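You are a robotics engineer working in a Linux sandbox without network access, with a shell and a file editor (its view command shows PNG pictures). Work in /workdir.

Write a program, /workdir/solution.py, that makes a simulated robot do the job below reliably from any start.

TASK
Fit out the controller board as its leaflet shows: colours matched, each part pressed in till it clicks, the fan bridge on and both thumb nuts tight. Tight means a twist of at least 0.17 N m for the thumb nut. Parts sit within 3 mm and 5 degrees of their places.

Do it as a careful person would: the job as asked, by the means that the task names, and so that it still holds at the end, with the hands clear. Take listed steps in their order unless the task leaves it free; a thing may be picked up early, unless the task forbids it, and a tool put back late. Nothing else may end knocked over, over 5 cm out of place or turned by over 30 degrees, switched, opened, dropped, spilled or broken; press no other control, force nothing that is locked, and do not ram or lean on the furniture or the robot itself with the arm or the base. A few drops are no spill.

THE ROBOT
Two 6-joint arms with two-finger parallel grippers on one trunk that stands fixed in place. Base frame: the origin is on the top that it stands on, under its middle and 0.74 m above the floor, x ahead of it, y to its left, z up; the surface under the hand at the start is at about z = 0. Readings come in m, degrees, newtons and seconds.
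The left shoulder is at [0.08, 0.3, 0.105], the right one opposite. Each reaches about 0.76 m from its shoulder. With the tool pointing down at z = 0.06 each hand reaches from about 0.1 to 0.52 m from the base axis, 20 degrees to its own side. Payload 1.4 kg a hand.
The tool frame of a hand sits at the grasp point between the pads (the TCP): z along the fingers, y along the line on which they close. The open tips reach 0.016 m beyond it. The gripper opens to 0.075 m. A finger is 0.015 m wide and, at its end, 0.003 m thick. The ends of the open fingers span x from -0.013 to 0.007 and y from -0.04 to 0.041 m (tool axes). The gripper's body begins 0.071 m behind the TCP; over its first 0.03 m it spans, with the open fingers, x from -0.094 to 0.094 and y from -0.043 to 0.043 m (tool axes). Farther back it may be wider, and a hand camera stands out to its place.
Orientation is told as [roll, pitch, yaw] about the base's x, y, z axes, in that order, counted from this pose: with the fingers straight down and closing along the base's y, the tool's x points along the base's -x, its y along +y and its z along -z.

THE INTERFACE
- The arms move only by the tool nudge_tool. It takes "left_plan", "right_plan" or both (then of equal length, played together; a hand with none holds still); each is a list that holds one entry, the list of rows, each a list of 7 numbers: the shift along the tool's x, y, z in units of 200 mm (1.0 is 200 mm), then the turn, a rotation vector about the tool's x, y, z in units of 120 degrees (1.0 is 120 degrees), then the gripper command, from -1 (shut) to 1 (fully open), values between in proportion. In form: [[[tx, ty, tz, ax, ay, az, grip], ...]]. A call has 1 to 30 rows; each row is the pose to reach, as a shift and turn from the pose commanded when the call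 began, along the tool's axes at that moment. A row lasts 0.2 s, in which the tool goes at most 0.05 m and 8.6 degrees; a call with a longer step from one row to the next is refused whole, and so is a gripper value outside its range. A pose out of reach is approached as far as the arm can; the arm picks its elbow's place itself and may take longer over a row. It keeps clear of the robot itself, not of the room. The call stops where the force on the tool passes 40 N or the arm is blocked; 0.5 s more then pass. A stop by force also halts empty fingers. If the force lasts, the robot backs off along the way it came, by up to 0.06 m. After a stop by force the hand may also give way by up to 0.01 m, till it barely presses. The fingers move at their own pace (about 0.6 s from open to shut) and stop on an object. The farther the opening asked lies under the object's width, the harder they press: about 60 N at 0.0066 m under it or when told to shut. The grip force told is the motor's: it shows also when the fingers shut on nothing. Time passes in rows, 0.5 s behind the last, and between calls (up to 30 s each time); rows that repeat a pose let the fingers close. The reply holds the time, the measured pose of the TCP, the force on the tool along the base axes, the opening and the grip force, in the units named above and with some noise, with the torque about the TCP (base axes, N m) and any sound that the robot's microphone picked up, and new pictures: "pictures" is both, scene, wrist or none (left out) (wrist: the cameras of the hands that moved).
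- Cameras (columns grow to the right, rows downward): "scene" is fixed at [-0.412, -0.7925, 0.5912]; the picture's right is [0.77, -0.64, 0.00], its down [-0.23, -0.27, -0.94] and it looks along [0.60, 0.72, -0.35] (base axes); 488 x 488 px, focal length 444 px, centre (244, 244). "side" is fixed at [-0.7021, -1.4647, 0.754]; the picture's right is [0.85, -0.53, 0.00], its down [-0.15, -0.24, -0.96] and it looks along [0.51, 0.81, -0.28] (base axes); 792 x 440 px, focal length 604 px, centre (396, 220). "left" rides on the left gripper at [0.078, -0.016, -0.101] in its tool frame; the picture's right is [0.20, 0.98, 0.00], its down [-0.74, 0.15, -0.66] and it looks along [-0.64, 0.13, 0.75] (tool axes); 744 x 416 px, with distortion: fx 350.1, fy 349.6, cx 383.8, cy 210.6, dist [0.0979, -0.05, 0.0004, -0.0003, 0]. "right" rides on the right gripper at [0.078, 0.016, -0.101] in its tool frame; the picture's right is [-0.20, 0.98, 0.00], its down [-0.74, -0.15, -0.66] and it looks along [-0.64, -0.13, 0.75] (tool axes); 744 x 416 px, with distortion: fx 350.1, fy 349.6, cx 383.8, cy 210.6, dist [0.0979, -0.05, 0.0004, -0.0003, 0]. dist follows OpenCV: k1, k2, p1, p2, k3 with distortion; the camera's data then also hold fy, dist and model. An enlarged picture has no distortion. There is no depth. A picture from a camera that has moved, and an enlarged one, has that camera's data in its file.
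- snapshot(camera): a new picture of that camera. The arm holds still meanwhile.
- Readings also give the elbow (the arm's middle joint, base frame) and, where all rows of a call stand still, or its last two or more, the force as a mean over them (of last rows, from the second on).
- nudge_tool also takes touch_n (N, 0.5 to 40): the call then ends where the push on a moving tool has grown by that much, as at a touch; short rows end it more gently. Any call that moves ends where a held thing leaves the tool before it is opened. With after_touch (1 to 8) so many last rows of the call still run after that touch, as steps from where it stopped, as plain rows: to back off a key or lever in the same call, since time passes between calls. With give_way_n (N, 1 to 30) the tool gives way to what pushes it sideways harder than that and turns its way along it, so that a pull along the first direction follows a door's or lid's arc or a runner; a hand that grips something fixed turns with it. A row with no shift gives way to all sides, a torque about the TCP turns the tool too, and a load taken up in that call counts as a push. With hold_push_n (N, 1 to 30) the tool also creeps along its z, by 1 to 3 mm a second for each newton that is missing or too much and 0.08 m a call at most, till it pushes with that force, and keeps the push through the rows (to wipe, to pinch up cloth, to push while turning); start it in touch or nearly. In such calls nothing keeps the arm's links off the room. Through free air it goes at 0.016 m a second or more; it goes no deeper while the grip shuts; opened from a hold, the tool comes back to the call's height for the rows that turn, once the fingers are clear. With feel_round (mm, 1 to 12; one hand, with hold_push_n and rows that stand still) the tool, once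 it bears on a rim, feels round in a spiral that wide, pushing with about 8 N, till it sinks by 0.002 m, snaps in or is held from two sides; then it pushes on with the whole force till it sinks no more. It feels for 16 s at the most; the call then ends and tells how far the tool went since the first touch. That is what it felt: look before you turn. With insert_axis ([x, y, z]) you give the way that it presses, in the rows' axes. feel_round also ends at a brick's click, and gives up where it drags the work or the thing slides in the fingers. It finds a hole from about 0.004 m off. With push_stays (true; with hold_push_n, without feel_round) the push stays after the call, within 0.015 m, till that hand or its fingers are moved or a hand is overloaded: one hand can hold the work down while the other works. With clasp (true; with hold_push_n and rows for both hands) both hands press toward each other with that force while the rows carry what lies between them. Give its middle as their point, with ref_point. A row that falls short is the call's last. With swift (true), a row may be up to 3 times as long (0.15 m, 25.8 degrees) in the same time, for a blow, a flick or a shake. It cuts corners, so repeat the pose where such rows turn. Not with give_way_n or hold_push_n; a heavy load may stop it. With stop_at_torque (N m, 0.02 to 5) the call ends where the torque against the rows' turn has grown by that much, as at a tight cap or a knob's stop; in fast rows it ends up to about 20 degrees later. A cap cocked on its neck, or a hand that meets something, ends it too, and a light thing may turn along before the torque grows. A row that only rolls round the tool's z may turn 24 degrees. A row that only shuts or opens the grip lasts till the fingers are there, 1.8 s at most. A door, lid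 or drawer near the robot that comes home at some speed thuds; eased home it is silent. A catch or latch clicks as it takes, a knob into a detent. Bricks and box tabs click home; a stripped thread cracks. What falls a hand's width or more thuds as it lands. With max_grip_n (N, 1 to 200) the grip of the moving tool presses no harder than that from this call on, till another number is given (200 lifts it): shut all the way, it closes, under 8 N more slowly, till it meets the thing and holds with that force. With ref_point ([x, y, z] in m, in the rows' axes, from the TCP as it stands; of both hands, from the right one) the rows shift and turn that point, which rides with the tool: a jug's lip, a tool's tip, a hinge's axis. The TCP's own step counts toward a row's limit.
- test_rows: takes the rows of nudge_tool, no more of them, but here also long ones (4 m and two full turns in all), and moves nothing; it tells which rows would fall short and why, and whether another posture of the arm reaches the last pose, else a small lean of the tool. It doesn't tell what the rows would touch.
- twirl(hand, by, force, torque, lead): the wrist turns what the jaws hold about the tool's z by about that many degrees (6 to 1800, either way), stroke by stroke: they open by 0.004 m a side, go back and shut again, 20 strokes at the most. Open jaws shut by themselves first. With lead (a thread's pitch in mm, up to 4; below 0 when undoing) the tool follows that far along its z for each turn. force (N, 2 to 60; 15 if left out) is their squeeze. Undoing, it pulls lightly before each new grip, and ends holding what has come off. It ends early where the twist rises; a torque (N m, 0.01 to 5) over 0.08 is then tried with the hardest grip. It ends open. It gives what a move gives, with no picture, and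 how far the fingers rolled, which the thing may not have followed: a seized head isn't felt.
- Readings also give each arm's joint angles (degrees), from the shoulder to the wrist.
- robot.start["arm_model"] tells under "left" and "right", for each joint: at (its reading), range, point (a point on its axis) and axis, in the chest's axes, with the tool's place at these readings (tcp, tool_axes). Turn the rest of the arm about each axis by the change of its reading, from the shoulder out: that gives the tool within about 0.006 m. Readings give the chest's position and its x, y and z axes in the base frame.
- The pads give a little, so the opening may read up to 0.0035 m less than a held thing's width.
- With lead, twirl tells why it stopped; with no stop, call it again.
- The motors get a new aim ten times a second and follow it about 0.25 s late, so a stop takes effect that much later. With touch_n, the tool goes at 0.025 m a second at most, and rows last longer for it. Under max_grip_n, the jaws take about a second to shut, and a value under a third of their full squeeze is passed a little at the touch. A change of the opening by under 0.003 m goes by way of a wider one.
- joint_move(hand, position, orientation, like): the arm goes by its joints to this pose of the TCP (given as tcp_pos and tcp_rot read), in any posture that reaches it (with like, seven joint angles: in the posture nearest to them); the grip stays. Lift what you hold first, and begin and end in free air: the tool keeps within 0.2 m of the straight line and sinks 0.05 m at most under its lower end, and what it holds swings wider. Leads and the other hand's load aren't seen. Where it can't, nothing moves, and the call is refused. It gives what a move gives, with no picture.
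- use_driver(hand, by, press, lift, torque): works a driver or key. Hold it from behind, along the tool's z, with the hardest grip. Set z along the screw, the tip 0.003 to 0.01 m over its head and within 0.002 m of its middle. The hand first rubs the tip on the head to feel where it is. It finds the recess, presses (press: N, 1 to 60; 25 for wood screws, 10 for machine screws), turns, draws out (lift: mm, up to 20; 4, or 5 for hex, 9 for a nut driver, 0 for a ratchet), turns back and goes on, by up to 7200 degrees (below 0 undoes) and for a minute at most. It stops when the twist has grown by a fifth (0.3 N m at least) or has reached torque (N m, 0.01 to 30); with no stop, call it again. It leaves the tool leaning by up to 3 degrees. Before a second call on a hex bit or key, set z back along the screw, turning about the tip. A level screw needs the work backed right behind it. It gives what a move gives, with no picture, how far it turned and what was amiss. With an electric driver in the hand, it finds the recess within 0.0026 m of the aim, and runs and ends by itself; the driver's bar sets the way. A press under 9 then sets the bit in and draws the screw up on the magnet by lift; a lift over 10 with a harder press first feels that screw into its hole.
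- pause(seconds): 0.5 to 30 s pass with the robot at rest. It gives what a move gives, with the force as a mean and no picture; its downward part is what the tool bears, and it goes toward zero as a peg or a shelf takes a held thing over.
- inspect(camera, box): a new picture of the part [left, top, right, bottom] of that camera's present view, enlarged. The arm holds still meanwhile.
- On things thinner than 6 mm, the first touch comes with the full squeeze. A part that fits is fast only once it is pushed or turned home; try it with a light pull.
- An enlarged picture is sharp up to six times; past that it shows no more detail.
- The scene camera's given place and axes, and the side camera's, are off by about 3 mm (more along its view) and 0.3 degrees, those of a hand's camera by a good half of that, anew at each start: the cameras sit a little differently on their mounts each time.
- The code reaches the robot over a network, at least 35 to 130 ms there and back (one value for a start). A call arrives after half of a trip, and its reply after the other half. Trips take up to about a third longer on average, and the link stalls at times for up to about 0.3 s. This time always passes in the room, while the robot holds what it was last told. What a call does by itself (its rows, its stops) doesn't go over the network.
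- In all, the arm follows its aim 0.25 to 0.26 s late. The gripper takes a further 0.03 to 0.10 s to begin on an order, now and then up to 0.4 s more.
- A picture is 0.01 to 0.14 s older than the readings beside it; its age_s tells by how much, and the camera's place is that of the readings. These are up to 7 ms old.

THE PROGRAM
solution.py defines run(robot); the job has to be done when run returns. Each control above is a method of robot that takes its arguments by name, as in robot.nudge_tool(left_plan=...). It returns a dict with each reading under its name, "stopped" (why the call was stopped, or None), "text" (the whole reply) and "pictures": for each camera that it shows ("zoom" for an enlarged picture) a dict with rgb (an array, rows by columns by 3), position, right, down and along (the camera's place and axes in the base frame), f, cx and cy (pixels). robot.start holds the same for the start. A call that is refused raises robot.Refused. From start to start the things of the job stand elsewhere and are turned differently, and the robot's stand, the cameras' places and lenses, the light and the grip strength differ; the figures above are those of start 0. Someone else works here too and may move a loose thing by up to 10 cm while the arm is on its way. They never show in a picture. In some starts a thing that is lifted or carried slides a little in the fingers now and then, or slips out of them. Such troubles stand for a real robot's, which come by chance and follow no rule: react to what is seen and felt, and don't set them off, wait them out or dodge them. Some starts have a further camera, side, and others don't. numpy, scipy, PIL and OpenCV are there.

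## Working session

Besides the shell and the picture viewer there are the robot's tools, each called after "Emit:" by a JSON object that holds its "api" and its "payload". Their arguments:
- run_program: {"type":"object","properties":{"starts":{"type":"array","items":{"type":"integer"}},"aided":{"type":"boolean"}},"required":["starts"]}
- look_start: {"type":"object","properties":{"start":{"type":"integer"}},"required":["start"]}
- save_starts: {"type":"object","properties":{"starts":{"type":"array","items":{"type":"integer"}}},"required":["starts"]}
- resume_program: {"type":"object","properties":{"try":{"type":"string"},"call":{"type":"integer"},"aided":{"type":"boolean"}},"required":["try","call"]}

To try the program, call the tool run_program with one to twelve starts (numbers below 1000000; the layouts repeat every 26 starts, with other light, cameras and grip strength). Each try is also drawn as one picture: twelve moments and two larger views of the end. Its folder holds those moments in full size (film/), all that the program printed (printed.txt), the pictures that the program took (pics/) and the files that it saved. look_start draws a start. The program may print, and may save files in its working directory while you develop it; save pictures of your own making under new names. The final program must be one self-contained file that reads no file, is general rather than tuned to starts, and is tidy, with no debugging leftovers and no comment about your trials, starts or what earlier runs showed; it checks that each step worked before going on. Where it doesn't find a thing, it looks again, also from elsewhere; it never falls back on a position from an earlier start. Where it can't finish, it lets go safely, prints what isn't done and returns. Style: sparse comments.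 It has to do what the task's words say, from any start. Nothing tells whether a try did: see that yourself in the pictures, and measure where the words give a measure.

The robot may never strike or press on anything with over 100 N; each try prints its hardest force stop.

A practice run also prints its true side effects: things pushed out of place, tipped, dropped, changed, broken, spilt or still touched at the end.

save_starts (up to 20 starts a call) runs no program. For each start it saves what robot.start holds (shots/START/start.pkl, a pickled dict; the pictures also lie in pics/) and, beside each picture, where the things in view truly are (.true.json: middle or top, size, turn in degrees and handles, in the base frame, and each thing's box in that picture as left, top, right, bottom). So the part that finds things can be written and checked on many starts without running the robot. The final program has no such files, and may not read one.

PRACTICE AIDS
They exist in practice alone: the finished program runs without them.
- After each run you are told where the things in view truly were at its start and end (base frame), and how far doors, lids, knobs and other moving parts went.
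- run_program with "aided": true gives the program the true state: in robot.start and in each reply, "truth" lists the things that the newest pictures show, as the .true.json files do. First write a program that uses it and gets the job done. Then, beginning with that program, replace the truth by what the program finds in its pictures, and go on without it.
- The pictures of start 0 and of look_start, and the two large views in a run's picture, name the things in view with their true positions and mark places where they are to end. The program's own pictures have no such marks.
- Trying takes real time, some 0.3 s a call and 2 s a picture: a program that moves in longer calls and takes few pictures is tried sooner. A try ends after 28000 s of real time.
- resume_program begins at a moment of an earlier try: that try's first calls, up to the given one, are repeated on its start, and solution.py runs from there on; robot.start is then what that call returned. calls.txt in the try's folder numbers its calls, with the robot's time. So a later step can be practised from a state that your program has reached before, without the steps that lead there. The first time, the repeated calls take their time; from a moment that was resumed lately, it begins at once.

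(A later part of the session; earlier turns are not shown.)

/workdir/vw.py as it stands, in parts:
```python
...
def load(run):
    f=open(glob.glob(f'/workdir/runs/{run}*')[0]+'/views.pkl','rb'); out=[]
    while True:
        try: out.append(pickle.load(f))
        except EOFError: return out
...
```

```bash
cd /workdir && cat > pl.py <<'E'
import sys,glob,json,numpy as np
r=sys.argv[1]; a,b=int(sys.argv[2]),int(sys.argv[3])
T={int(l.split()[0]):l.split()[1] for l in open(f'runs/{r}/calls.txt')}
for f in sorted(glob.glob(f'runs/{r}/pics/*.json'),key=lambda f:int(f.split('/')[-1].split('_')[0])):
    n=int(f.split('/')[-1].split('_')[0])
    if not a<=n<=b: continue
    d=json.load(open(f))
    p=np.array(d['position']); al=np.array(d['along'])
    g=p+al*(0.02-p[2])/al[2]
    print(f.split('/')[-1][:-5],T.get(n),np.round(g[:2],3),round(p[2],3),round(d.get('f',0)))
E
python pl.py 045_start135 20 200
```

```text
020_left 25.9 [0.205 0.06 ] 0.38 350
022_left 27.5 [0.308 0.165] 0.384 350
024_left 31.2 [0.342 0.309] 0.384 350
027_left 35.9 [0.3   0.446] 0.384 350
033_right 41.2 [ 0.311 -0.527] 0.384 350
035_right 45.0 [ 0.395 -0.343] 0.383 350
037_right 49.8 [ 0.361 -0.144] 0.383 350
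040_right 51.5 [ 0.241 -0.015] 0.382 350
045_right 58.4 [ 0.209 -0.06 ] 0.382 350
047_right 60.2 [ 0.309 -0.167] 0.381 350
049_right 61.7 [ 0.341 -0.309] 0.381 350
052_right 64.3 [ 0.302 -0.449] 0.378 350
058_zoom 93.6 [0.43  0.677] 0.3 906
061_zoom 97.5 [ 0.425 -0.674] 0.3 905
065_left 104.9 [0.951 0.014] 0.176 350
068_left 119.8 [0.482 0.085] 0.201 350
070_left 121.9 [0.42  0.054] 0.244 350
074_left 130.9 [ 0.689 -0.287] 0.176 350
078_left 138.3 [0.238 0.08 ] 0.26 350
085_right 181.9 [0.127 5.681] 0.159 350
087_right 187.0 [ 8.537 25.642] 0.159 350
091_right 195.7 [-5.719 -3.757] 0.162 350
095_right 204.3 [0.675 0.159] 0.222 350
097_right 211.0 [0.504 0.076] 0.205 350
103_zoom 224.5 [0.394 0.3  ] 0.165 1050
111_zoom 236.4 [0.359 0.199] 0.165 837
119_zoom 263.7 [ 0.337 -0.054] 0.156 1042
126_zoom 277.9 [0.4   0.129] 0.151 828
137_zoom 302.2 [0.17  0.375] 0.152 1034
145_zoom 319.3 [0.374 0.037] 0.154 828
157_zoom 350.2 [0.112 0.095] 0.154 1030
164_zoom 363.7 [0.419 0.029] 0.138 828
177_zoom 386.0 [0.486 0.344] 0.151 1388
183_zoom 395.9 [0.386 0.112] 0.179 1058
192_zoom 411.5 [0.388 0.102] 0.175 1074
```

```bash
cd /workdir && python pl.py 045_start135 170 560 | awk '{printf "%s | ", $0} NR%2==0{print ""}'; cat > pm.py <<'E'
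import sys,glob,cv2,numpy as np
r=sys.argv[1]; ims=[]
W,H=(480,360) if len(sys.argv)<=14 else (360,270)
for n in sys.argv[2:]:
    f=glob.glob(f'runs/{r}/pics/{int(n):03d}_*.png')[0]
    im=cv2.imread(f)[::-1,::-1]; s=min(W/im.shape[1],H/im.shape[0]); im=cv2.resize(im,None,fx=s,fy=s,interpolation=cv2.INTER_AREA)
    c=np.zeros((H,W,3),np.uint8); c[:im.shape[0],:im.shape[1]]=im
    cv2.putText(c,n,(4,18),0,.6,(0,255,255),2); ims.append(c)
k=3 if len(sys.argv)<=14 else 4
while len(ims)%k: ims.append(np.zeros_like(ims[0]))
cv2.imwrite('v/a.png',np.vstack([np.hstack(ims[i:i+k]) for i in range(0,len(ims),k)]))
E
sed -n 175,260p runs/045_start135/calls.txt | awk '{printf "%s:%s:%s ", $1,$2,substr($4,1,3)}'
```

```text
177_zoom 386.0 [0.486 0.344] 0.151 1388 | 183_zoom 395.9 [0.386 0.112] 0.179 1058 | 
192_zoom 411.5 [0.388 0.102] 0.175 1074 | 201_zoom 432.1 [0.388 0.103] 0.174 1073 | 
210_zoom 453.8 [0.388 0.104] 0.174 1071 | 218_zoom 470.4 [0.388 0.104] 0.175 1074 | 
227_zoom 494.7 [0.412 0.299] 0.134 1074 | 235_zoom 507.6 [0.392 0.262] 0.152 1366 | 
237_zoom 508.6 [0.464 0.31 ] 0.173 1632 | 239_left 510.2 [0.517 0.338] 0.267 350 | 
241_zoom 511.9 [0.498 0.315] 0.177 1664 | 243_left 513.5 [0.546 0.338] 0.266 350 | 
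245_zoom 517.9 [0.536 0.314] 0.18 1687 | 248_left 522.7 [0.575 0.337] 0.265 350 | 
250_zoom 524.6 [0.556 0.313] 0.178 1674 | 252_left 526.4 [0.621 0.404] 0.235 350 | 
255_left 531.9 [0.394 0.372] 0.306 350 | 259_left 538.3 [0.63  0.231] 0.237 350 | 
263_left 541.6 [0.311 0.526] 0.384 350 | 265_left 545.2 [0.393 0.34 ] 0.382 350 | 
267_left 558.8 [0.356 0.138] 0.386 350 | 269_left 562.1 [0.238 0.007] 0.385 350 | 
274_left 578.9 [0.205 0.06 ] 0.38 350 | 276_left 584.7 [0.306 0.164] 0.382 350 | 
278_left 585.9 [0.342 0.307] 0.378 350 | 280_left 591.2 [0.299 0.448] 0.379 350 | 
285_right 599.6 [ 0.311 -0.527] 0.382 350 | 287_right 605.0 [ 0.394 -0.344] 0.383 350 | 
289_right 612.8 [ 0.359 -0.141] 0.383 350 | 291_right 617.3 [ 0.24 -0.01] 0.382 350 | 
296_right 627.0 [ 0.206 -0.06 ] 0.382 350 | 298_right 645.1 [ 0.305 -0.163] 0.384 350 | 
300_right 649.9 [ 0.343 -0.304] 0.382 350 | 302_right 651.7 [ 0.304 -0.448] 0.382 350 | 
307_zoom 655.4 [0.226 0.687] 0.194 1698 | 310_left 663.9 [0.288 0.763] 0.269 350 | 
312_left 665.5 [0.148 0.58 ] 0.312 350 | 314_left 667.2 [0.171 0.775] 0.236 350 | 
317_zoom 669.1 [0.558 0.144] 0.26 766 | 323_zoom 678.9 [0.486 0.338] 0.258 766 | 
325_zoom 680.7 [0.525 0.159] 0.255 758 | 327_zoom 682.6 [ 0.323 -0.065] 0.334 766 | 
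332_zoom 692.9 [0.55  0.194] 0.225 1364 | 334_zoom 694.6 [0.347 0.079] 0.247 1330 | 
336_zoom 696.2 [ 0.474 -0.015] 0.206 1357 | 342_left 732.9 [0.312 0.527] 0.384 350 | 
344_left 736.1 [0.391 0.343] 0.379 350 | 346_left 740.9 [0.359 0.143] 0.381 350 | 
348_left 746.7 [0.24  0.017] 0.381 350 | 352_left 760.5 [0.206 0.058] 0.38 350 | 
354_left 765.0 [0.305 0.163] 0.378 350 | 356_left 770.3 [0.341 0.308] 0.378 350 | 
358_left 771.8 [0.299 0.448] 0.382 350 | 365_right 787.6 [ 0.31  -0.527] 0.384 350 | 
367_right 793.9 [ 0.396 -0.34 ] 0.382 350 | 369_right 799.5 [ 0.355 -0.142] 0.383 350 | 
371_right 802.5 [ 0.239 -0.013] 0.384 350 | 375_right 813.8 [ 0.205 -0.059] 0.382 350 | 
377_right 816.4 [ 0.306 -0.165] 0.382 350 | 379_right 821.9 [ 0.341 -0.309] 0.381 350 | 
381_right 827.5 [ 0.303 -0.448] 0.378 350 | 387_zoom 840.8 [0.226 0.683] 0.192 1675 | 
389_left 845.3 [0.286 0.759] 0.268 350 | 391_left 859.4 [0.149 0.582] 0.314 350 | 
393_left 864.3 [0.171 0.78 ] 0.236 350 | 396_zoom 868.8 [0.542 0.145] 0.257 762 | 
402_zoom 904.4 [0.487 0.34 ] 0.258 768 | 404_zoom 926.7 [0.525 0.163] 0.257 768 | 
406_zoom 928.8 [ 0.323 -0.066] 0.334 766 | 411_zoom 935.3 [0.417 0.062] 0.211 1171 | 
413_zoom 937.1 [0.467 0.236] 0.207 1156 | 415_zoom 938.8 [0.553 0.141] 0.259 764 | 
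421_zoom 949.0 [0.491 0.344] 0.26 768 | 423_zoom 950.7 [0.526 0.162] 0.258 764 | 
425_zoom 952.3 [ 0.323 -0.066] 0.333 764 | 430_zoom 962.0 [0.554 0.139] 0.237 1156 | 
433_zoom 963.9 [0.364 0.242] 0.264 1137 | 435_zoom 965.8 [0.529 0.325] 0.218 1161 | 
438_zoom 971.2 [0.477 0.235] 0.234 1157 | 440_zoom 975.9 [0.447 0.044] 0.235 1151 | 
442_zoom 977.6 [0.274 0.049] 0.252 1146 | 444_left 979.2 [0.28  0.104] 0.309 350 | 
446_left 980.9 [0.491 0.055] 0.238 350 | 449_left 985.3 [0.517 0.279] 0.237 350 | 
456_left 1023.9 [0.31  0.525] 0.384 350 | 458_left 1030.1 [0.393 0.34 ] 0.385 350 | 
460_left 1035.3 [0.357 0.138] 0.388 350 | 462_left 1041.6 [0.238 0.012] 0.384 350 | 
466_left 1051.1 [0.206 0.059] 0.381 350 | 468_left 1052.6 [0.307 0.164] 0.381 350 | 
470_left 1055.2 [0.339 0.306] 0.381 350 | 472_left 1060.6 [0.298 0.446] 0.383 350 | 
478_right 1077.6 [ 0.311 -0.526] 0.385 350 | 480_right 1080.8 [ 0.393 -0.342] 0.384 350 | 
482_right 1098.2 [ 0.358 -0.143] 0.385 350 | 484_right 1102.7 [ 0.241 -0.015] 0.382 350 | 
489_right 1126.1 [ 0.205 -0.06 ] 0.382 350 | 491_right 1130.8 [ 0.308 -0.166] 0.384 350 | 
493_right 1132.7 [ 0.347 -0.308] 0.384 350 | 495_right 1134.5 [ 0.302 -0.449] 0.38 350 | 
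501_zoom 1144.9 [0.574 0.506] 0.265 1614 | 504_left 1146.6 [0.779 0.653] 0.195 350 | 
507_left 1149.9 [0.638 0.862] 0.197 350 | 509_left 1153.7 [0.702 0.797] 0.194 350 | 
512_zoom 1159.0 [0.527 0.073] 0.258 762 | 517_zoom 1163.6 [0.487 0.34 ] 0.26 775 | 
519_zoom 1165.3 [0.523 0.16 ] 0.256 760 | 521_zoom 1169.1 [ 0.323 -0.067] 0.334 766 | 
526_zoom 1175.6 [0.559 0.113] 0.24 1176 | 528_zoom 1177.3 [0.399 0.213] 0.266 1172 | 
530_zoom 1179.0 [0.524 0.29 ] 0.213 1146 | 533_zoom 1214.3 [0.314 0.26 ] 0.272 1147 | 
535_zoom 1221.5 [0.537 0.294] 0.223 1156 | 537_zoom 1224.8 [0.499 0.021] 0.224 1156 | 
542_left 1233.3 [0.309 0.524] 0.382 350 | 544_left 1239.7 [0.392 0.339] 0.384 350 | 
546_left 1242.2 [0.359 0.141] 0.383 350 | 548_left 1246.1 [0.239 0.015] 0.383 350 | 
552_left 1256.7 [0.207 0.057] 0.381 350 | 554_left 1259.4 [0.311 0.162] 0.38 350 | 
556_left 1264.7 [0.342 0.309] 0.381 350 | 558_left 1269.3 [0.299 0.448] 0.382 350 | 
175:381.3:nud 176:382.3:nud 177:386.0:nud 178:386.1:ins 179:392.1:nud 180:393.0:nud 181:394.0:nud 182:395.0:nud 183:395.9:nud 184:396.9:nud 185:400.6:nud 186:400.7:ins 187:406.7:nud 188:407.7:nud 189:408.6:nud 190:409.6:nud 191:410.6:nud 192:411.5:nud 193:418.2:nud 194:418.3:ins 195:421.3:nud 196:422.1:nud 197:423.4:nud 198:424.6:nud 199:426.0:nud 200:432.0:nud 201:432.1:ins 202:438.9:nud 203:438.9:ins 204:442.6:nud 205:442.7:sna 206:446.9:nud 207:447.0:ins 208:450.2:nud 209:450.3:sna 210:453.8:nud 211:453.9:ins 212:457.1:nud 213:457.1:sna 214:460.9:nud 215:460.9:ins 216:464.6:nud 217:464.6:sna 218:470.4:nud 219:471.6:nud 220:471.6:sna 221:481.0:nud 222:482.5:nud 223:482.6:sna 224:489.9:nud 225:490.6:joi 226:494.6:nud 227:494.7:sna 228:496.4:nud 229:496.5:sna 230:498.3:nud 231:498.4:sna 232:499.9:nud 233:500.0:sna 234:503.8:nud 235:507.6:nud 236:508.5:nud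 237:508.6:sna 238:510.2:nud 239:510.2:sna 240:511.8:nud 241:511.9:sna 242:513.5:nud 243:513.5:sna 244:517.1:nud 245:517.9:nud 246:518.7:joi 247:522.6:nud 248:522.7:sna 249:524.5:nud 250:524.6:sna 251:526.4:nud 252:526.4:sna 253:528.0:nud 254:528.1:sna 255:531.9:nud 256:535.6:nud 257:536.6:nud 258:536.7:sna 259:538.3:nud 260:538.3:sna 
```

```bash
cd /workdir && python pm.py 045_start135 111 177 183 192 201 210 218 227 235 237 239 241
```

```text
(no output)
```

View /workdir/v/a.png

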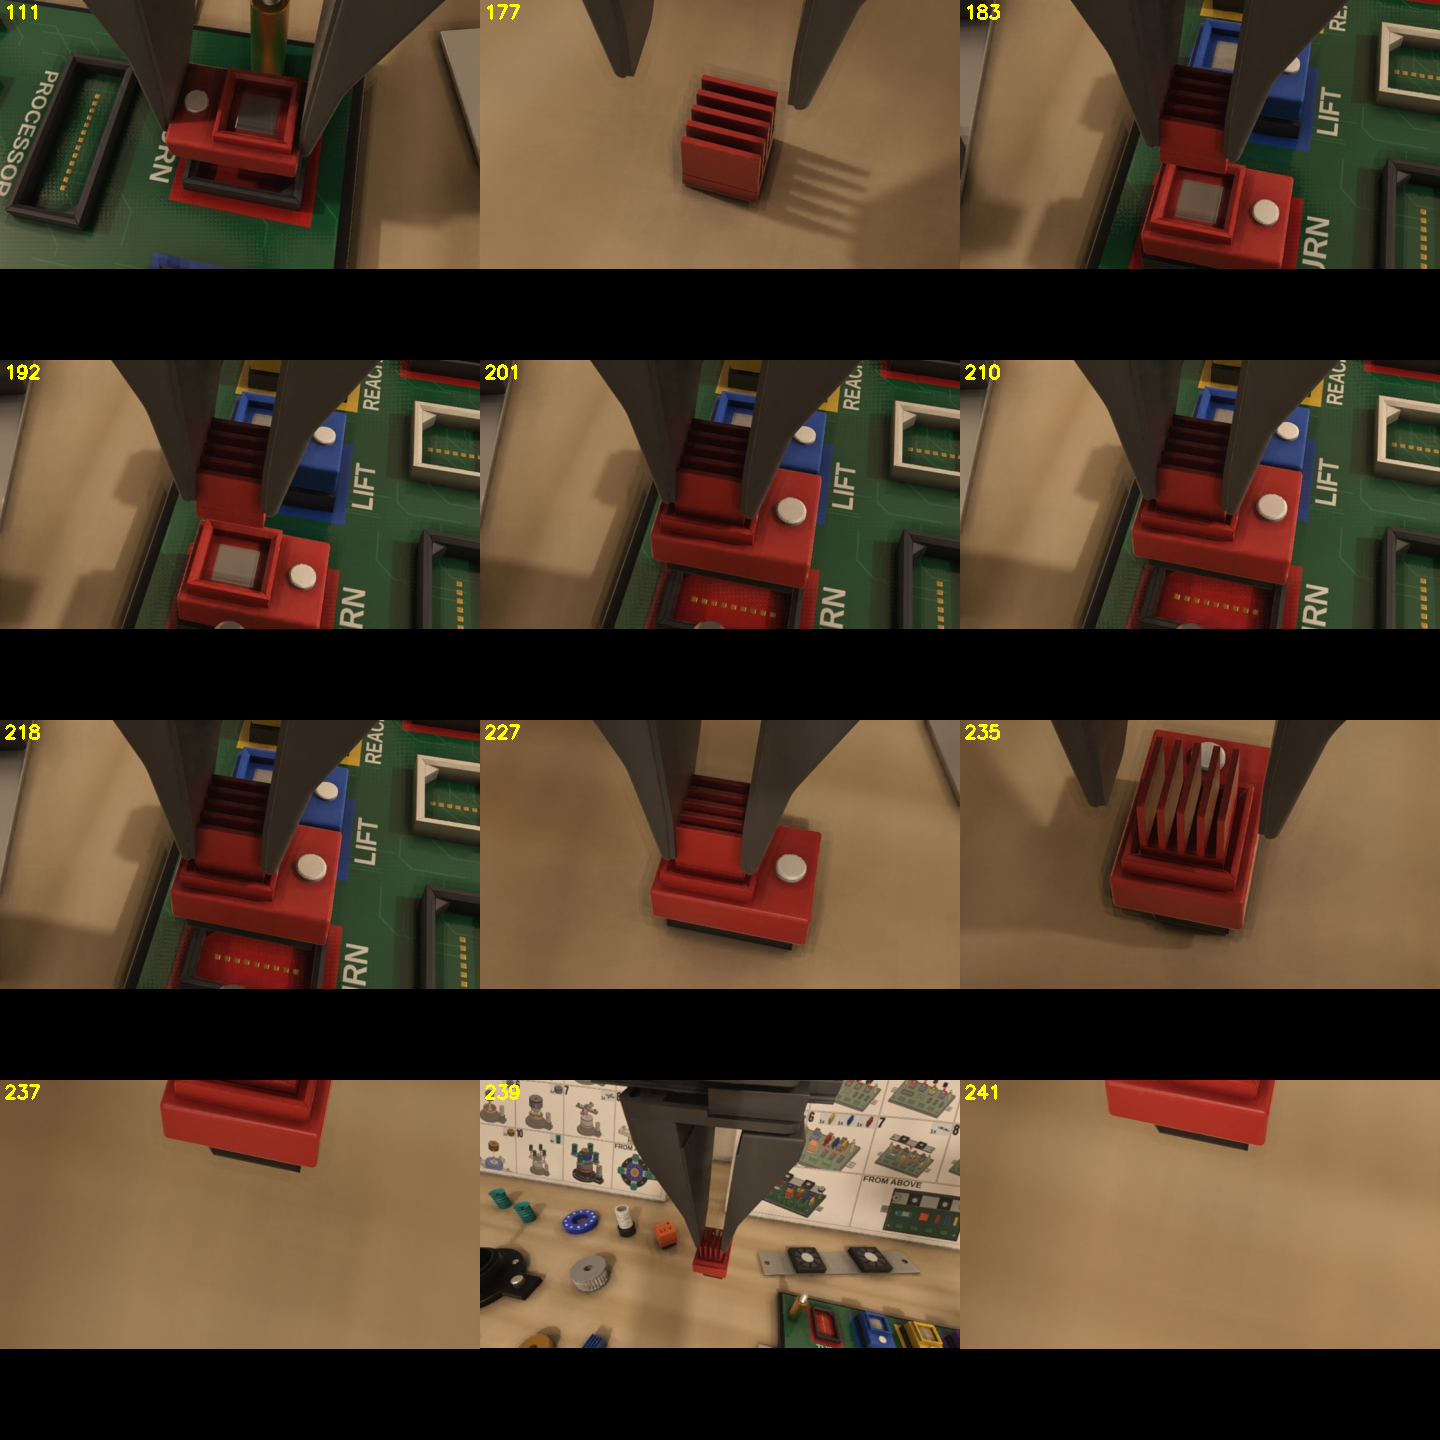

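```bash
cd /workdir && cat src/e_arm.py; sed -n 150,200p runs/045_start135/calls.txt | awk '{printf "%s:%s:%s ", $1,$2,substr($4,1,3)}'; grep -n "def upright_grasps" -B30 -A45 src/i_plan.py
```

```text
# ---------------------------------------------------------------- one arm and its camera

WIDE_OPEN = 0.075
JOINT_PLAY = np.array([0.3, 0.65, -0.6, 0.35, 0.35, 0.35]) * DEG
JOINT_SAG = np.array([0, 0.08, 0.15, 0.05, 0, 0]) * DEG
SHAKE = (3, -2.5, 2, -1.6, 1.3, -1, 0.6, 0)
Pop = namedtuple("Pop", "spot with_click")


class Halted(Exception):
    """A move ended early."""


class Shot:
    """A picture with what is needed to place it again after a new calibration."""

    def __init__(self, arm, picture):
        self.arm, self.picture, self.joints, self.gap = arm, picture, arm.joints, arm.gap
        self.mount = inv(arm.reading) @ camera_frame(picture)

    def tool(self):
        return self.arm.pose_at(self.joints)

    def camera(self):
        return self.tool() @ shifted(self.mount, self.arm.mount_error)

    def view(self):
        return View(self.picture, self.camera(), self.arm.gains, self.gripper())

    def gripper(self, gap=None):
        tool, half = self.tool(), (gap or self.gap) / 2
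        return [(FINGERS[side], tool @ frame(place=Y * side * half)) for side in FINGERS] + [(PALM, tool)]


class Arm:
    """Joint angles are as the motors read them; poses are true ones, as far as calibrated."""

    def __init__(self, robot, side):
        self.robot, self.side, self.sign = robot, side, 1 if side == "left" else -1
        self.foot = frame(place=(0.06, 0.3 * self.sign, 0))
        self.stand, self.offsets, self.hand = self.foot, np.zeros(6), np.eye(4)
        self.mount_error, self.gains = np.zeros(3), np.ones(3)
        self.opening, self.clicks, self.pops = WIDE_OPEN, 0, []
        self.read(robot.start)
        self.first_shot = Shot(self, robot.start["pictures"][side])
        self.aim, self.adrift = self.joints, True

    def read(self, reply):
        turn = Rotation.from_euler("xyz", reply[f"{self.side}_tcp_rot"], degrees=True).as_matrix()
        self.reading = frame(turn @ DOWN, reply[f"{self.side}_tcp_pos"])
        self.joints = inverse(inv(self.foot) @ self.reading)
        self.gap = reply[f"{self.side}_finger_gap"]
        self.twist = reply[f"{self.side}_wrist_torque"][2]
        self.reply = reply

    def call(self, control, **arguments):
        """Uses a control of the robot; counts clicks, and notes where a catch is heard to let go."""
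        try:
            reply = getattr(self.robot, control)(**arguments)
        except self.robot.Refused as refusal:
            raise Halted(str(refusal)) from refusal
        if f"{self.side}_tcp_pos" in reply:
            self.read(reply)
        self.clicks += "snap" in reply["text"]
        if "pop" in reply["text"]:
            self.pops.append(Pop(apply(self.pose, 0.015 * Z), "snap" in reply["text"]))
            dev("  POP", "snap" in reply["text"])  #dev
        return reply

    def posture(self, degrees):
        """Joint angles given for the right arm, mirrored for the left."""
        joints = np.array(degrees, float)
        return (joints if self.sign < 0 else joints * [-1, 1, 1, 1, -1, -1] + [0, 0, 0, 0, 180, 0]) * DEG

    def pose_at(self, joints):
        return self.stand @ forward(joints + self.offsets) @ self.hand

    def joints_for(self, poses, least_bend=0.0):
        return inverse(inv(self.stand) @ poses @ inv(self.hand), least_bend) - self.offsets

    @property
    def pose(self):
        return self.pose_at(self.joints)

    def anchor(self):
        """Makes the commanded pose known again by commanding the present one."""
        if self.adrift:
            self.aim = np.clip(self.joints, JOINT_RANGE[0] + DEG / 2, JOINT_RANGE[1] - DEG / 2)
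            pose = self.foot @ forward(self.aim)
            angles = Rotation.from_matrix(pose[:3, :3] @ DOWN).as_euler("xyz", degrees=True)
            with contextlib.suppress(Halted):
                self.call("joint_move", hand=self.side, position=pose[:3, 3].tolist(), orientation=angles.tolist(),
                          like=list(self.reply[f"{self.side}_joint angles"]))
                self.adrift = False

    def rows(self, path):
        """The rows of one call through these joint angles, from the present aim."""
        rows, turn = [], np.zeros(3)
        for step in inv(forward(self.aim)) @ forward(np.array(path)):
            turn = min((rotvec(step) - laps * 2 * np.pi * unit(rotvec(step)) for laps in (0, 1)),
                       key=lambda choice: np.linalg.norm(choice - turn))
            rows.append([*step[:3, 3] / 0.2, *turn / (120 * DEG), 2 * self.opening / WIDE_OPEN - 1])
        return np.array(rows)

    def allows(self, stations):
        """False if the robot finds that the way through these joint angles brings it too near itself."""
        if self.adrift or abs(self.gap - self.opening) > 0.002:
            self.grip(self.opening)
        path = np.array(stations)[np.unique(np.linspace(0, len(stations) - 1, 30).astype(int))]
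        with contextlib.suppress(Halted):
            verdict = self.call("test_rows", **{f"{self.side}_plan": [self.rows(path).tolist()]})["text"]
            dev("   ", verdict[:200])  #dev
            return "would meet" not in verdict
        return True

    def divide(self, stations, pace):
        """Joint angles for each row through the stations, at most pace apart."""
        path, last = [], self.aim
        for station in np.clip(np.reshape(stations, (-1, 6)), JOINT_RANGE[0] + DEG / 2, JOINT_RANGE[1] - DEG / 2):
            poses = forward(np.linspace(last, station, 7))
            steps = np.array([step_between(a, b) for a, b in zip(poses, poses[1:])])
            share = max(np.linalg.norm(steps[:, :3], axis=1).max() / pace,
                        np.linalg.norm(steps[:, 3:], axis=1).max() / (8 * DEG))
            path += list(np.linspace(last, station, int(6 * share) + 2)[1:])
            last = station
        return path

    def play(self, stations, pace=0.04, **options):
        """Moves through the joint angles."""
        self.anchor()
        path = self.divide(stations, pace)
        while path:
            turns = np.abs(np.array(path[:30]) - self.aim).sum(1)
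            count = max(1, int(np.cumprod(turns < 170 * DEG).sum()))
            plan = {f"{self.side}_plan": [self.rows(path[:count]).tolist()]}
            self.call("nudge_tool", pictures="none", **plan, **options)
            self.aim, path = path[count - 1], path[count:]
            if self.reply["stopped"] or "out of reach" in self.reply["text"]:
                self.adrift = True
                raise Halted(self.reply["stopped"] or "out of reach")

    def line(self, start, end):
        """Joint angles along a straight line of the tool."""
        change = step_between(start, end)
        count = int(np.linalg.norm(change[:3]) / 0.01) + 1
        poses = np.array([stepped(start, change * k / count) for k in range(1, count + 1)])
        return list(self.joints_for(poses, 10 * DEG))

    def settling(self, joints, strength=1.0):
        """A dying shake that takes the joints' friction out of where the arm comes to rest."""
        return [joints - JOINT_SAG + JOINT_PLAY * swing * strength for swing in SHAKE]

    def home_in(self, lead, joints):
        """Moves through the lead to the joint angles, and shakes again while the tool rests off its mark."""
        aim = joints
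        for _ in range(3):
            self.play(lead + self.settling(aim, 0.75))
            miss = (self.pose - self.pose_at(joints))[:3, 3]
            if not 1.3 * MM < np.linalg.norm(miss * [0.6, 0.6, 1]) < 6 * MM:
                break
            lead, aim = [], aim - (self.joints - joints) / 2
        return miss

    def pushing(self, joints, force):
        """The aim that makes the tool at these joint angles push with this force."""
        return joints + jacobian(joints + self.offsets)[:3].T @ force / JOINT_STIFFNESS

    def grip(self, opening):
        self.opening = opening
        self.play([self.joints if self.adrift else self.aim] * 3)

    def snapshot(self):
        return Shot(self, self.call("snapshot", camera=self.side)["pictures"][self.side])

    def zoom(self, point, radius):
        """An enlarged shot of the ball round the point."""
        whole = self.first_shot
        view = View(whole.picture, self.pose @ shifted(whole.mount, self.mount_error), self.gains)
        half = view.size / 2 * np.clip(radius / view.pixel_size(point) / (view.size[1] / 2), 0.2, 0.9)
        middle = np.clip(view.project(point), half, view.size - half)
        corners = [int(value) for value in (*(middle - half), *(middle + half))]
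        return Shot(self, self.call("inspect", camera=self.side, box=corners)["pictures"]["zoom"])
150:331.2:nud 151:332.4:nud 152:338.1:nud 153:342.3:nud 154:342.4:ins 155:348.2:nud 156:349.2:nud 157:350.2:nud 158:351.1:nud 159:352.1:nud 160:353.1:nud 161:356.8:nud 162:356.8:ins 163:362.7:nud 164:363.7:nud 165:364.7:nud 166:365.6:nud 167:366.6:nud 168:367.6:nud 169:371.3:nud 170:371.4:ins 171:377.4:nud 172:378.4:nud 173:379.4:nud 174:380.3:nud 175:381.3:nud 176:382.3:nud 177:386.0:nud 178:386.1:ins 179:392.1:nud 180:393.0:nud 181:394.0:nud 182:395.0:nud 183:395.9:nud 184:396.9:nud 185:400.6:nud 186:400.7:ins 187:406.7:nud 188:407.7:nud 189:408.6:nud 190:409.6:nud 191:410.6:nud 192:411.5:nud 193:418.2:nud 194:418.3:ins 195:421.3:nud 196:422.1:nud 197:423.4:nud 198:424.6:nud 199:426.0:nud 200:432.0:nud 63-def grasp_on(kind, grip, axis, sign, lean, tilts=(0, 0), lift=0):
64-    """The best grasp at this lean in the part's frame, for a part tilted so when taken and when set down."""
65-    width, depth, low, high, x = kind.grips[grip]
66-    closing, across = sign * np.eye(3)[axis], np.eye(3)[1 - axis]
67-    along = rot(closing * lean * DEG) @ -Z
68-    turn = closing_on(closing, along)
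69-    bottom = low if not any(tilts) else 0 if kind in (*HEAT_SINKS, NUT) else FOOT * MM
70-    middle, half = np.array([x, 0, (bottom + high) / 2]), np.array([width, depth, high - bottom]) / 2
71-    steps = np.array(list(itertools.product(np.arange(-15, 15.1, 1), np.arange(-15, 15.1, 0.5)))) * MM
72-    origins = middle - turn @ PAD.mean(0) + steps @ [across, Z]
73-    floors = [lying(kind, rot(closing * tilt * DEG)) for tilt in tilts]
74-    limits = (TIPS, 1.3 * MM if any(tilts) else low + lift * MM), (HEELS, 4 * MM)
75-    for floor, (points, least) in itertools.product(floors, limits):
76-        origins = origins[apply(floor, origins[:, None] + points @ turn.T)[..., 2].min(1) > least - 1e-6]
77-    pads = origins[:, None] + PAD @ turn.T - middle
78-    touching = (np.abs(pads) <= half).all(2)
79-    area = touching.sum(1) * 1.5 ** 2
80-    aside = np.abs((touching * (pads @ across)).sum(1)) / np.maximum(touching.sum(1), 1)
81-    costs = np.abs(area - 130) / 130 + np.maximum(60 - area, 0) / 15 + aside / (4 * MM) + 0.04 * lift + 99 * (area < 28)
82-    if costs.min(initial=99) < 99:
83-        span, rest = 2 * half[axis], lying(kind, rot(closing * 90 * round(tilts[1] / 90) * DEG))
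84-        return Grasp(Key(grip, axis, sign, lean), frame(turn, origins[costs.argmin()]), span, span + SLACK,
85-                     costs.min(), floors[1], rest)
86-
87-
88-def flips(pose):
89-    """How many quarter turns the part is from upright."""
90-    return 1 - round(pose[2, 2])
91-
92-
93:def upright_grasps(kind):
94-    choices = itertools.product(range(len(kind.grips)), (0, 1), (1, -1), range(-40, 31, 10), [(0, 0)], (0, 2.5))
95-    return list(filter(None, (grasp_on(kind, *choice) for choice in choices)))
96-
97-
98-def pinch_on(kind, axis, sign, lean, skew, inset):
99-    """A fingertip grasp on the part's top, with one finger lower than the other by the skew."""
100-    width, depth, _, high, x = kind.grips[0]
101-    span, sine, cosine = (width, depth)[axis], abs(np.sin(skew * DEG)), np.cos(skew * DEG)
102-    drop = (PINCH + span * sine) / cosine
103-    gap = span * cosine + drop * sine
104-    closing = sign * np.eye(3)[axis]
105-    along = rot(closing * lean * DEG) @ -Z
106-    turn = rot(cross(closing, Z) * skew * DEG) @ closing_on(closing, along)
107-    aside = np.sign(skew) * (turn[:, 1] * gap - closing * span) / 2
108-    tips = [x, 0, high - drop] + aside + unit(along * [1, 1, 0]) * inset * MM
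109-    topples, level = span < 0.015 and high > 0.025, lying(kind, np.eye(3))
110-    return Grasp(Key(0, axis, sign, lean, skew, inset), frame(turn, tips - turn[:, 2] * 0.016), span, gap + SLACK,
111-                 1.2 - inset / 10 + abs(skew) / 20 * (4 if topples else 1), level, level)
112-
113-
114-def pinches(kind):
115-    """The grasps that keep the hand's body farthest from things; they serve only to move a part."""
116-    choices = itertools.product((0, 1), (1, -1), range(-45, 36, 10), range(-30, 31, 10), (3, -1))
117-    return [pinch_on(kind, *choice) for choice in choices]
118-
119-
120-def clutches(kind, pose):
121-    """Shallow grasps across any axis of a tipped part; they serve only to move it."""
122-    up, corners, found = pose[2, :3], kind.shape.corners - kind.shape.centre, []
123-    face = np.where(np.abs(up) == np.abs(up).max(), up, 0)
124-    rest = lying(kind, Rotation.align_vectors(Z, pose[:3, :3] @ face)[0].as_matrix() @ pose[:3, :3])
125-    for axis, sign, lean, depth in itertools.product(range(3), (1, -1), range(-40, 31, 10), (7, 10, 13)):
126-        closing, span = sign * np.eye(3)[axis], np.ptp(corners[:, axis])
127-        if abs(up[axis]) < 0.6:
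128-            along = rot(closing * lean * DEG) @ unit(closing * (up @ closing) - up)
129-            origin = kind.shape.centre + along * ((corners @ along).min() + depth * MM - 0.016)
130-            found.append(Grasp(Key(0, axis, sign, lean, 0, depth), frame(closing_on(closing, along), origin), span,
131-                               span + SLACK, 3 - depth / 6, lying(kind, pose[:3, :3]), rest))
132-    return found
133-
134-
135-def pokes(kind):
136-    """Poses of the nearly shut fingertips just over the middle of the part's top."""
137-    found = []
138-    for yaw, lean in itertools.product(range(0, 360, 30), range(-40, 31, 10)):
```

```bash
cd /workdir && cp solution.py old/final_045.py && cat > solution.py <<'E'
def run(robot):
    s = robot.start
    print(s["t"], s["left_tcp_pos"], s["left_ft_force"], s["left_finger_gap"], [l for l in s["text"].split("\n") if "heard" in l or "stop" in l])
E
```

```text
(no output)
```

Emit:
{"api": "resume_program", "payload": {"try": "045_start135", "call": 176}}

```text
start 135: the program ran to its end; ended at 382 s after 0 calls; force stops 0; side effects: ctl sink red is still touched; picture: runs/046_start135/film.png
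truly, at the start (base frame, m): fan bridge middle [0.473, 0.132, 0.007], turned -75.0 degrees; red driver module middle [0.371, 0.283, 0.011], turned -158.0 degrees; red heat sink middle [0.506, 0.313, 0.009], turned 105.0 degrees; blue driver module middle [0.309, -0.078, 0.011], turned -59.0 degrees; blue heat sink middle [0.294, 0.401, 0.009], turned -99.0 degrees; yellow driver module middle [0.18, 0.333, 0.011], turned 89.0 degrees; yellow heat sink middle [0.29, 0.267, 0.009], turned -28.0 degrees; purple driver module middle [0.153, 0.048, 0.011], turned 53.0 degrees; purple heat sink middle [0.149, 0.258, 0.009], turned 123.0 degrees; terminal block middle [0.402, -0.06, 0.011], turned 157.0 degrees; terminal block middle [0.564, -0.159, 0.011], turned -121.0 degrees; terminal block middle [0.21, 0.077, 0.011], turned -19.0 degrees; terminal block middle [0.217, -0.01, 0.011], turned 57.0 degrees; processor module middle [0.458, -0.124, 0.01], turned -155.0 degrees; relay middle [0.45, 0.386, 0.016], turned -47.0 degrees; red fuse middle [0.174, -0.032, 0.015], turned -33.0 degrees
truly, at the end (base frame, m): fan bridge middle [0.473, 0.132, 0.007], turned -75.0 degrees; red driver module middle [0.367, 0.169, 0.024], turned -90.0 degrees; red heat sink middle [0.372, 0.17, 0.039], turned -90.0 degrees; blue driver module middle [0.367, 0.123, 0.023], turned -90.0 degrees; blue heat sink middle [0.294, 0.401, 0.009], turned -99.0 degrees; yellow driver module middle [0.367, 0.077, 0.023], turned -90.0 degrees; purple driver module middle [0.367, 0.031, 0.023], turned -90.0 degrees; purple heat sink middle [0.149, 0.258, 0.009], turned 123.0 degrees; terminal block middle [0.402, -0.06, 0.011], turned 157.0 degrees; terminal block middle [0.564, -0.159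, 0.011], turned -121.0 degrees; terminal block middle [0.21, 0.077, 0.011], turned -19.0 degrees; terminal block middle [0.217, -0.01, 0.011], turned 57.0 degrees; processor module middle [0.458, -0.124, 0.01], turned -155.0 degrees; relay middle [0.45, 0.386, 0.016], turned -47.0 degrees; red fuse middle [0.174, -0.032, 0.015], turned -33.0 degrees; blue fuse middle [0.432, -0.174, 0.015], turned -61.0 degrees
382.3 [0.3701, 0.1743, 0.0544] [-6.1, 1.5, -1.7] 0.0131 []
```

```bash
cd /workdir && cat > solution.py <<'E'
def run(robot):
    print(robot.start["text"])
    for k in range(4):
        s = robot.nudge_tool(left_plan=[[[0,0,-0.02,0,0,0,-1]]*2], pictures="none")
        print(s["t"], s["left_tcp_pos"], s["left_ft_force"], s["left_finger_gap"], [l for l in s["text"].split("\n") if "heard" in l or "stop" in l])
E
grep -n "def route" -B22 -A40 src/i_plan.py
```

```text
292-                costs = self.landing_costs(move.arm, kind, places, move.grasp.tool, move.grasp.opening)
293-                costs = costs + detours + onward[key]
294-                target = places.reshape(-1, 4, 4)[costs.argmin()]
295-                moves.append(move._replace(cost=move.cost + costs.min() + REGRASP, target=target))
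296-        return cheapest(moves, 30)
297-
298-    def lifted(self, arm, path, opening, load):
299-        """The path lifted over what is in the way, and how deep it still runs through things, summed over its steps."""
300-        lifts, steps = np.arange(0, 0.125, 0.015), np.arange(len(path))
301-        raised = arm.joints_for(np.array([shifted(arm.pose_at(path), Z * lift) for lift in lifts]), 20 * DEG)
302-        raised = np.clip(raised, JOINT_RANGE[0] + DEG, JOINT_RANGE[1] - DEG)
303-        raised[0] = path
304-        tools = arm.pose_at(raised.reshape(-1, 6))
305-        points = np.hstack([hand_at(tools, opening, slice(None, None, 2)), apply_each(tools, load)])
306-        room, bare_room = ((points[..., 2] - heights[map_cells(points)]).min(1).reshape(len(lifts), -1)
307-                           for heights in (self.most[1], self.sure[2]))
308-        spare = np.minimum(body_clearance(arm, raised.reshape(-1, 6), opening), ROOMY).reshape(len(lifts), -1)
309-        highest = np.cumprod(spare > spare[0] - 0.004, 0).sum(0) - 1
310-        levels = np.minimum(ndimage.maximum_filter1d(np.minimum(room, 0.012).argmax(0), 5), highest)
311-        rise, sink = raised[1:levels[0] + 1, 0], raised[levels[-1]::-1, -1]
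312-        return [*rise, *rise[-1:], *raised[levels, steps][1:], *sink], np.maximum(-bare_room[levels, steps], 0).sum()
313-
314:    def route(self, arm, start, end, opening, load=np.zeros((0, 3))):
315-        """Joint angles that lead from start to end, clear of the robot and over or round what is in the way."""
316-        def along(stations):
317-            return np.vstack([np.linspace(a, b, int(np.abs(b - a).max() / (5 * DEG)) + 2)
318-                              for a, b in zip(stations, stations[1:])])
319-
320-        def turned(joints, limit):
321-            return np.r_[arm.sign * max(arm.sign * joints[0], -limit * DEG), UNFOLDED, joints[5]]
322-
323-        def drawn_back(joints):
324-            pose = arm.pose_at(joints)
325-            backs = arm.joints_for(np.array([shifted(pose, -0.12 * way) for way in (pose[:3, 2], X)]))
326-            return [[]] + [[back] for back in backs if ((back > JOINT_RANGE[0]) & (back < JOINT_RANGE[1])).all()]
327-
328-        def crowding(path):
329-            room = body_clearance(arm, path, opening)
330-            return 20 * max(min(ROOMY, room[0], room[-1]) - room.min() - 0.002, 0)
331-
332-        ways = [[]] + [[turned(start, limit), turned(end, limit)] for limit in (140, 60, 30)]
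333-        ways += [[np.r_[way[0][0], start[1:]], *way, np.r_[way[1][0], end[1:]]] for way in ways[2:]]
334-        ways += [out + back for out in drawn_back(start) for back in drawn_back(end) if out + back]
335-        best, least = None, np.inf
336-        for path in sorted((along([start, *way, end]) for way in ways), key=crowding):
337-            if crowding(path) < least:
338-                stations, depth = self.lifted(arm, path, opening, load)
339-                if crowding(path) + depth < least:
340-                    best, least = stations, crowding(path) + depth - 0.01
341-                    self.last = path, crowding(path), depth  #dev
342-        return best
343-
344-    def outlooks(self, arm, point, distances):
345-        """Joint angles from which the camera sees the point past the fingers, and their costs; nearer is better."""
346-        turns = [leaning(yaw, lean) for yaw in range(0, 360, 20) for lean in range(-50, 31, 10)]
347-        aims = [(0.038 - 0.38 * distance, 0, distance) for distance in distances]
348-        tools = np.array([frame(turn, point - turn @ aim) for turn in turns for aim in aims])
349-        costs = self.costs(arm, shifted(tools, -0.02 * Z), 0.03) + 0.6 * (np.arange(len(tools)) % len(distances))
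350-        order = np.argsort(costs)[:np.count_nonzero(costs < 3.5)]
351-        return arm.joints_for(tools[order]), costs[order]
```

Emit:
{"api": "resume_program", "payload": {"try": "045_start135", "call": 176}}

```text
start 135: the program ran to its end; ended at 386 s after 4 calls; force stops 0; side effects: ctl sink red is still touched; picture: runs/047_start135/film.png
truly, at the start (base frame, m): fan bridge middle [0.473, 0.132, 0.007], turned -75.0 degrees; red driver module middle [0.371, 0.283, 0.011], turned -158.0 degrees; red heat sink middle [0.506, 0.313, 0.009], turned 105.0 degrees; blue driver module middle [0.309, -0.078, 0.011], turned -59.0 degrees; blue heat sink middle [0.294, 0.401, 0.009], turned -99.0 degrees; yellow driver module middle [0.18, 0.333, 0.011], turned 89.0 degrees; yellow heat sink middle [0.29, 0.267, 0.009], turned -28.0 degrees; purple driver module middle [0.153, 0.048, 0.011], turned 53.0 degrees; purple heat sink middle [0.149, 0.258, 0.009], turned 123.0 degrees; terminal block middle [0.402, -0.06, 0.011], turned 157.0 degrees; terminal block middle [0.564, -0.159, 0.011], turned -121.0 degrees; terminal block middle [0.21, 0.077, 0.011], turned -19.0 degrees; terminal block middle [0.217, -0.01, 0.011], turned 57.0 degrees; processor module middle [0.458, -0.124, 0.01], turned -155.0 degrees; relay middle [0.45, 0.386, 0.016], turned -47.0 degrees; red fuse middle [0.174, -0.032, 0.015], turned -33.0 degrees
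truly, at the end (base frame, m): fan bridge middle [0.473, 0.132, 0.007], turned -75.0 degrees; red driver module middle [0.362, 0.172, 0.036], turned -90.0 degrees; red heat sink middle [0.368, 0.172, 0.052], turned -90.0 degrees; blue driver module middle [0.367, 0.123, 0.023], turned -90.0 degrees; blue heat sink middle [0.294, 0.401, 0.009], turned -99.0 degrees; yellow driver module middle [0.367, 0.077, 0.023], turned -90.0 degrees; purple driver module middle [0.367, 0.031, 0.023], turned -90.0 degrees; purple heat sink middle [0.149, 0.258, 0.009], turned 123.0 degrees; terminal block middle [0.402, -0.06, 0.011], turned 157.0 degrees; terminal block middle [0.21, 0.077, 0.011], turned -19.0 degrees; terminal block middle [0.217, -0.01, 0.011], turned 57.0 degrees; processor module middle [0.458, -0.124, 0.01], turned -155.0 degrees; relay middle [0.45, 0.386, 0.016], turned -47.0 degrees; red fuse middle [0.174, -0.032, 0.015], turned -33.0 degrees; yellow fuse middle [0.256, -0.195, 0.015], turned 67.0 degrees; thumb nut middle [0.22, -0.059, 0.007], turned 71.0 degrees
t: 382.3
left_tcp_pos: [0.3701, 0.1743, 0.0544]
left_tcp_rot: [-0.5, -4.2, -87.6]
left_ft_force: [-6.1, 1.5, -1.7]
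left_wrist_torque: [-0.01, -0.08, 0.06]
left_finger_gap: 0.0131
left_grip_force: 52.4
left_joint angles: [26.7, 18.2, 0.0, 98.9, 61.2, 86.1, -60.9]
left_elbow: [0.1513, 0.2561, 0.3565]
right_tcp_pos: [0.2321, -0.4459, 0.2225]
right_tcp_rot: [-0.2, -15.0, -39.9]
right_ft_force: [1.3, -1.5, 0.4]
right_wrist_torque: [-0.01, 0.05, -0.03]
right_finger_gap: 0.0296
right_grip_force: 0.0
right_joint angles: [-40.2, -9.8, 0.0, 90.0, 84.8, 90.1, -0.3]
right_elbow: [0.0402, -0.2849, 0.3686]
left joints allow a turn about the tool's z of: [50.0, -190.0]
chest position: [-0.0001, -0.0002, 0.105]
chest axes: [[1.0, 0.0, 0.0], [0.0, 1.0, 0.0], [0.0, 0.0, 1.0]]
383.2 [0.3702, 0.1737, 0.0579] [-2.9, 2.3, -0.6] 0.0131 []
384.2 [0.368, 0.1747, 0.0619] [-2.8, 1.2, -1.9] 0.0131 []
385.2 [0.3665, 0.1753, 0.0634] [-0.9, 1.3, -1.5] 0.0131 []
386.2 [0.3667, 0.1759, 0.0672] [-3.8, 2.0, -2.4] 0.0131 []
```

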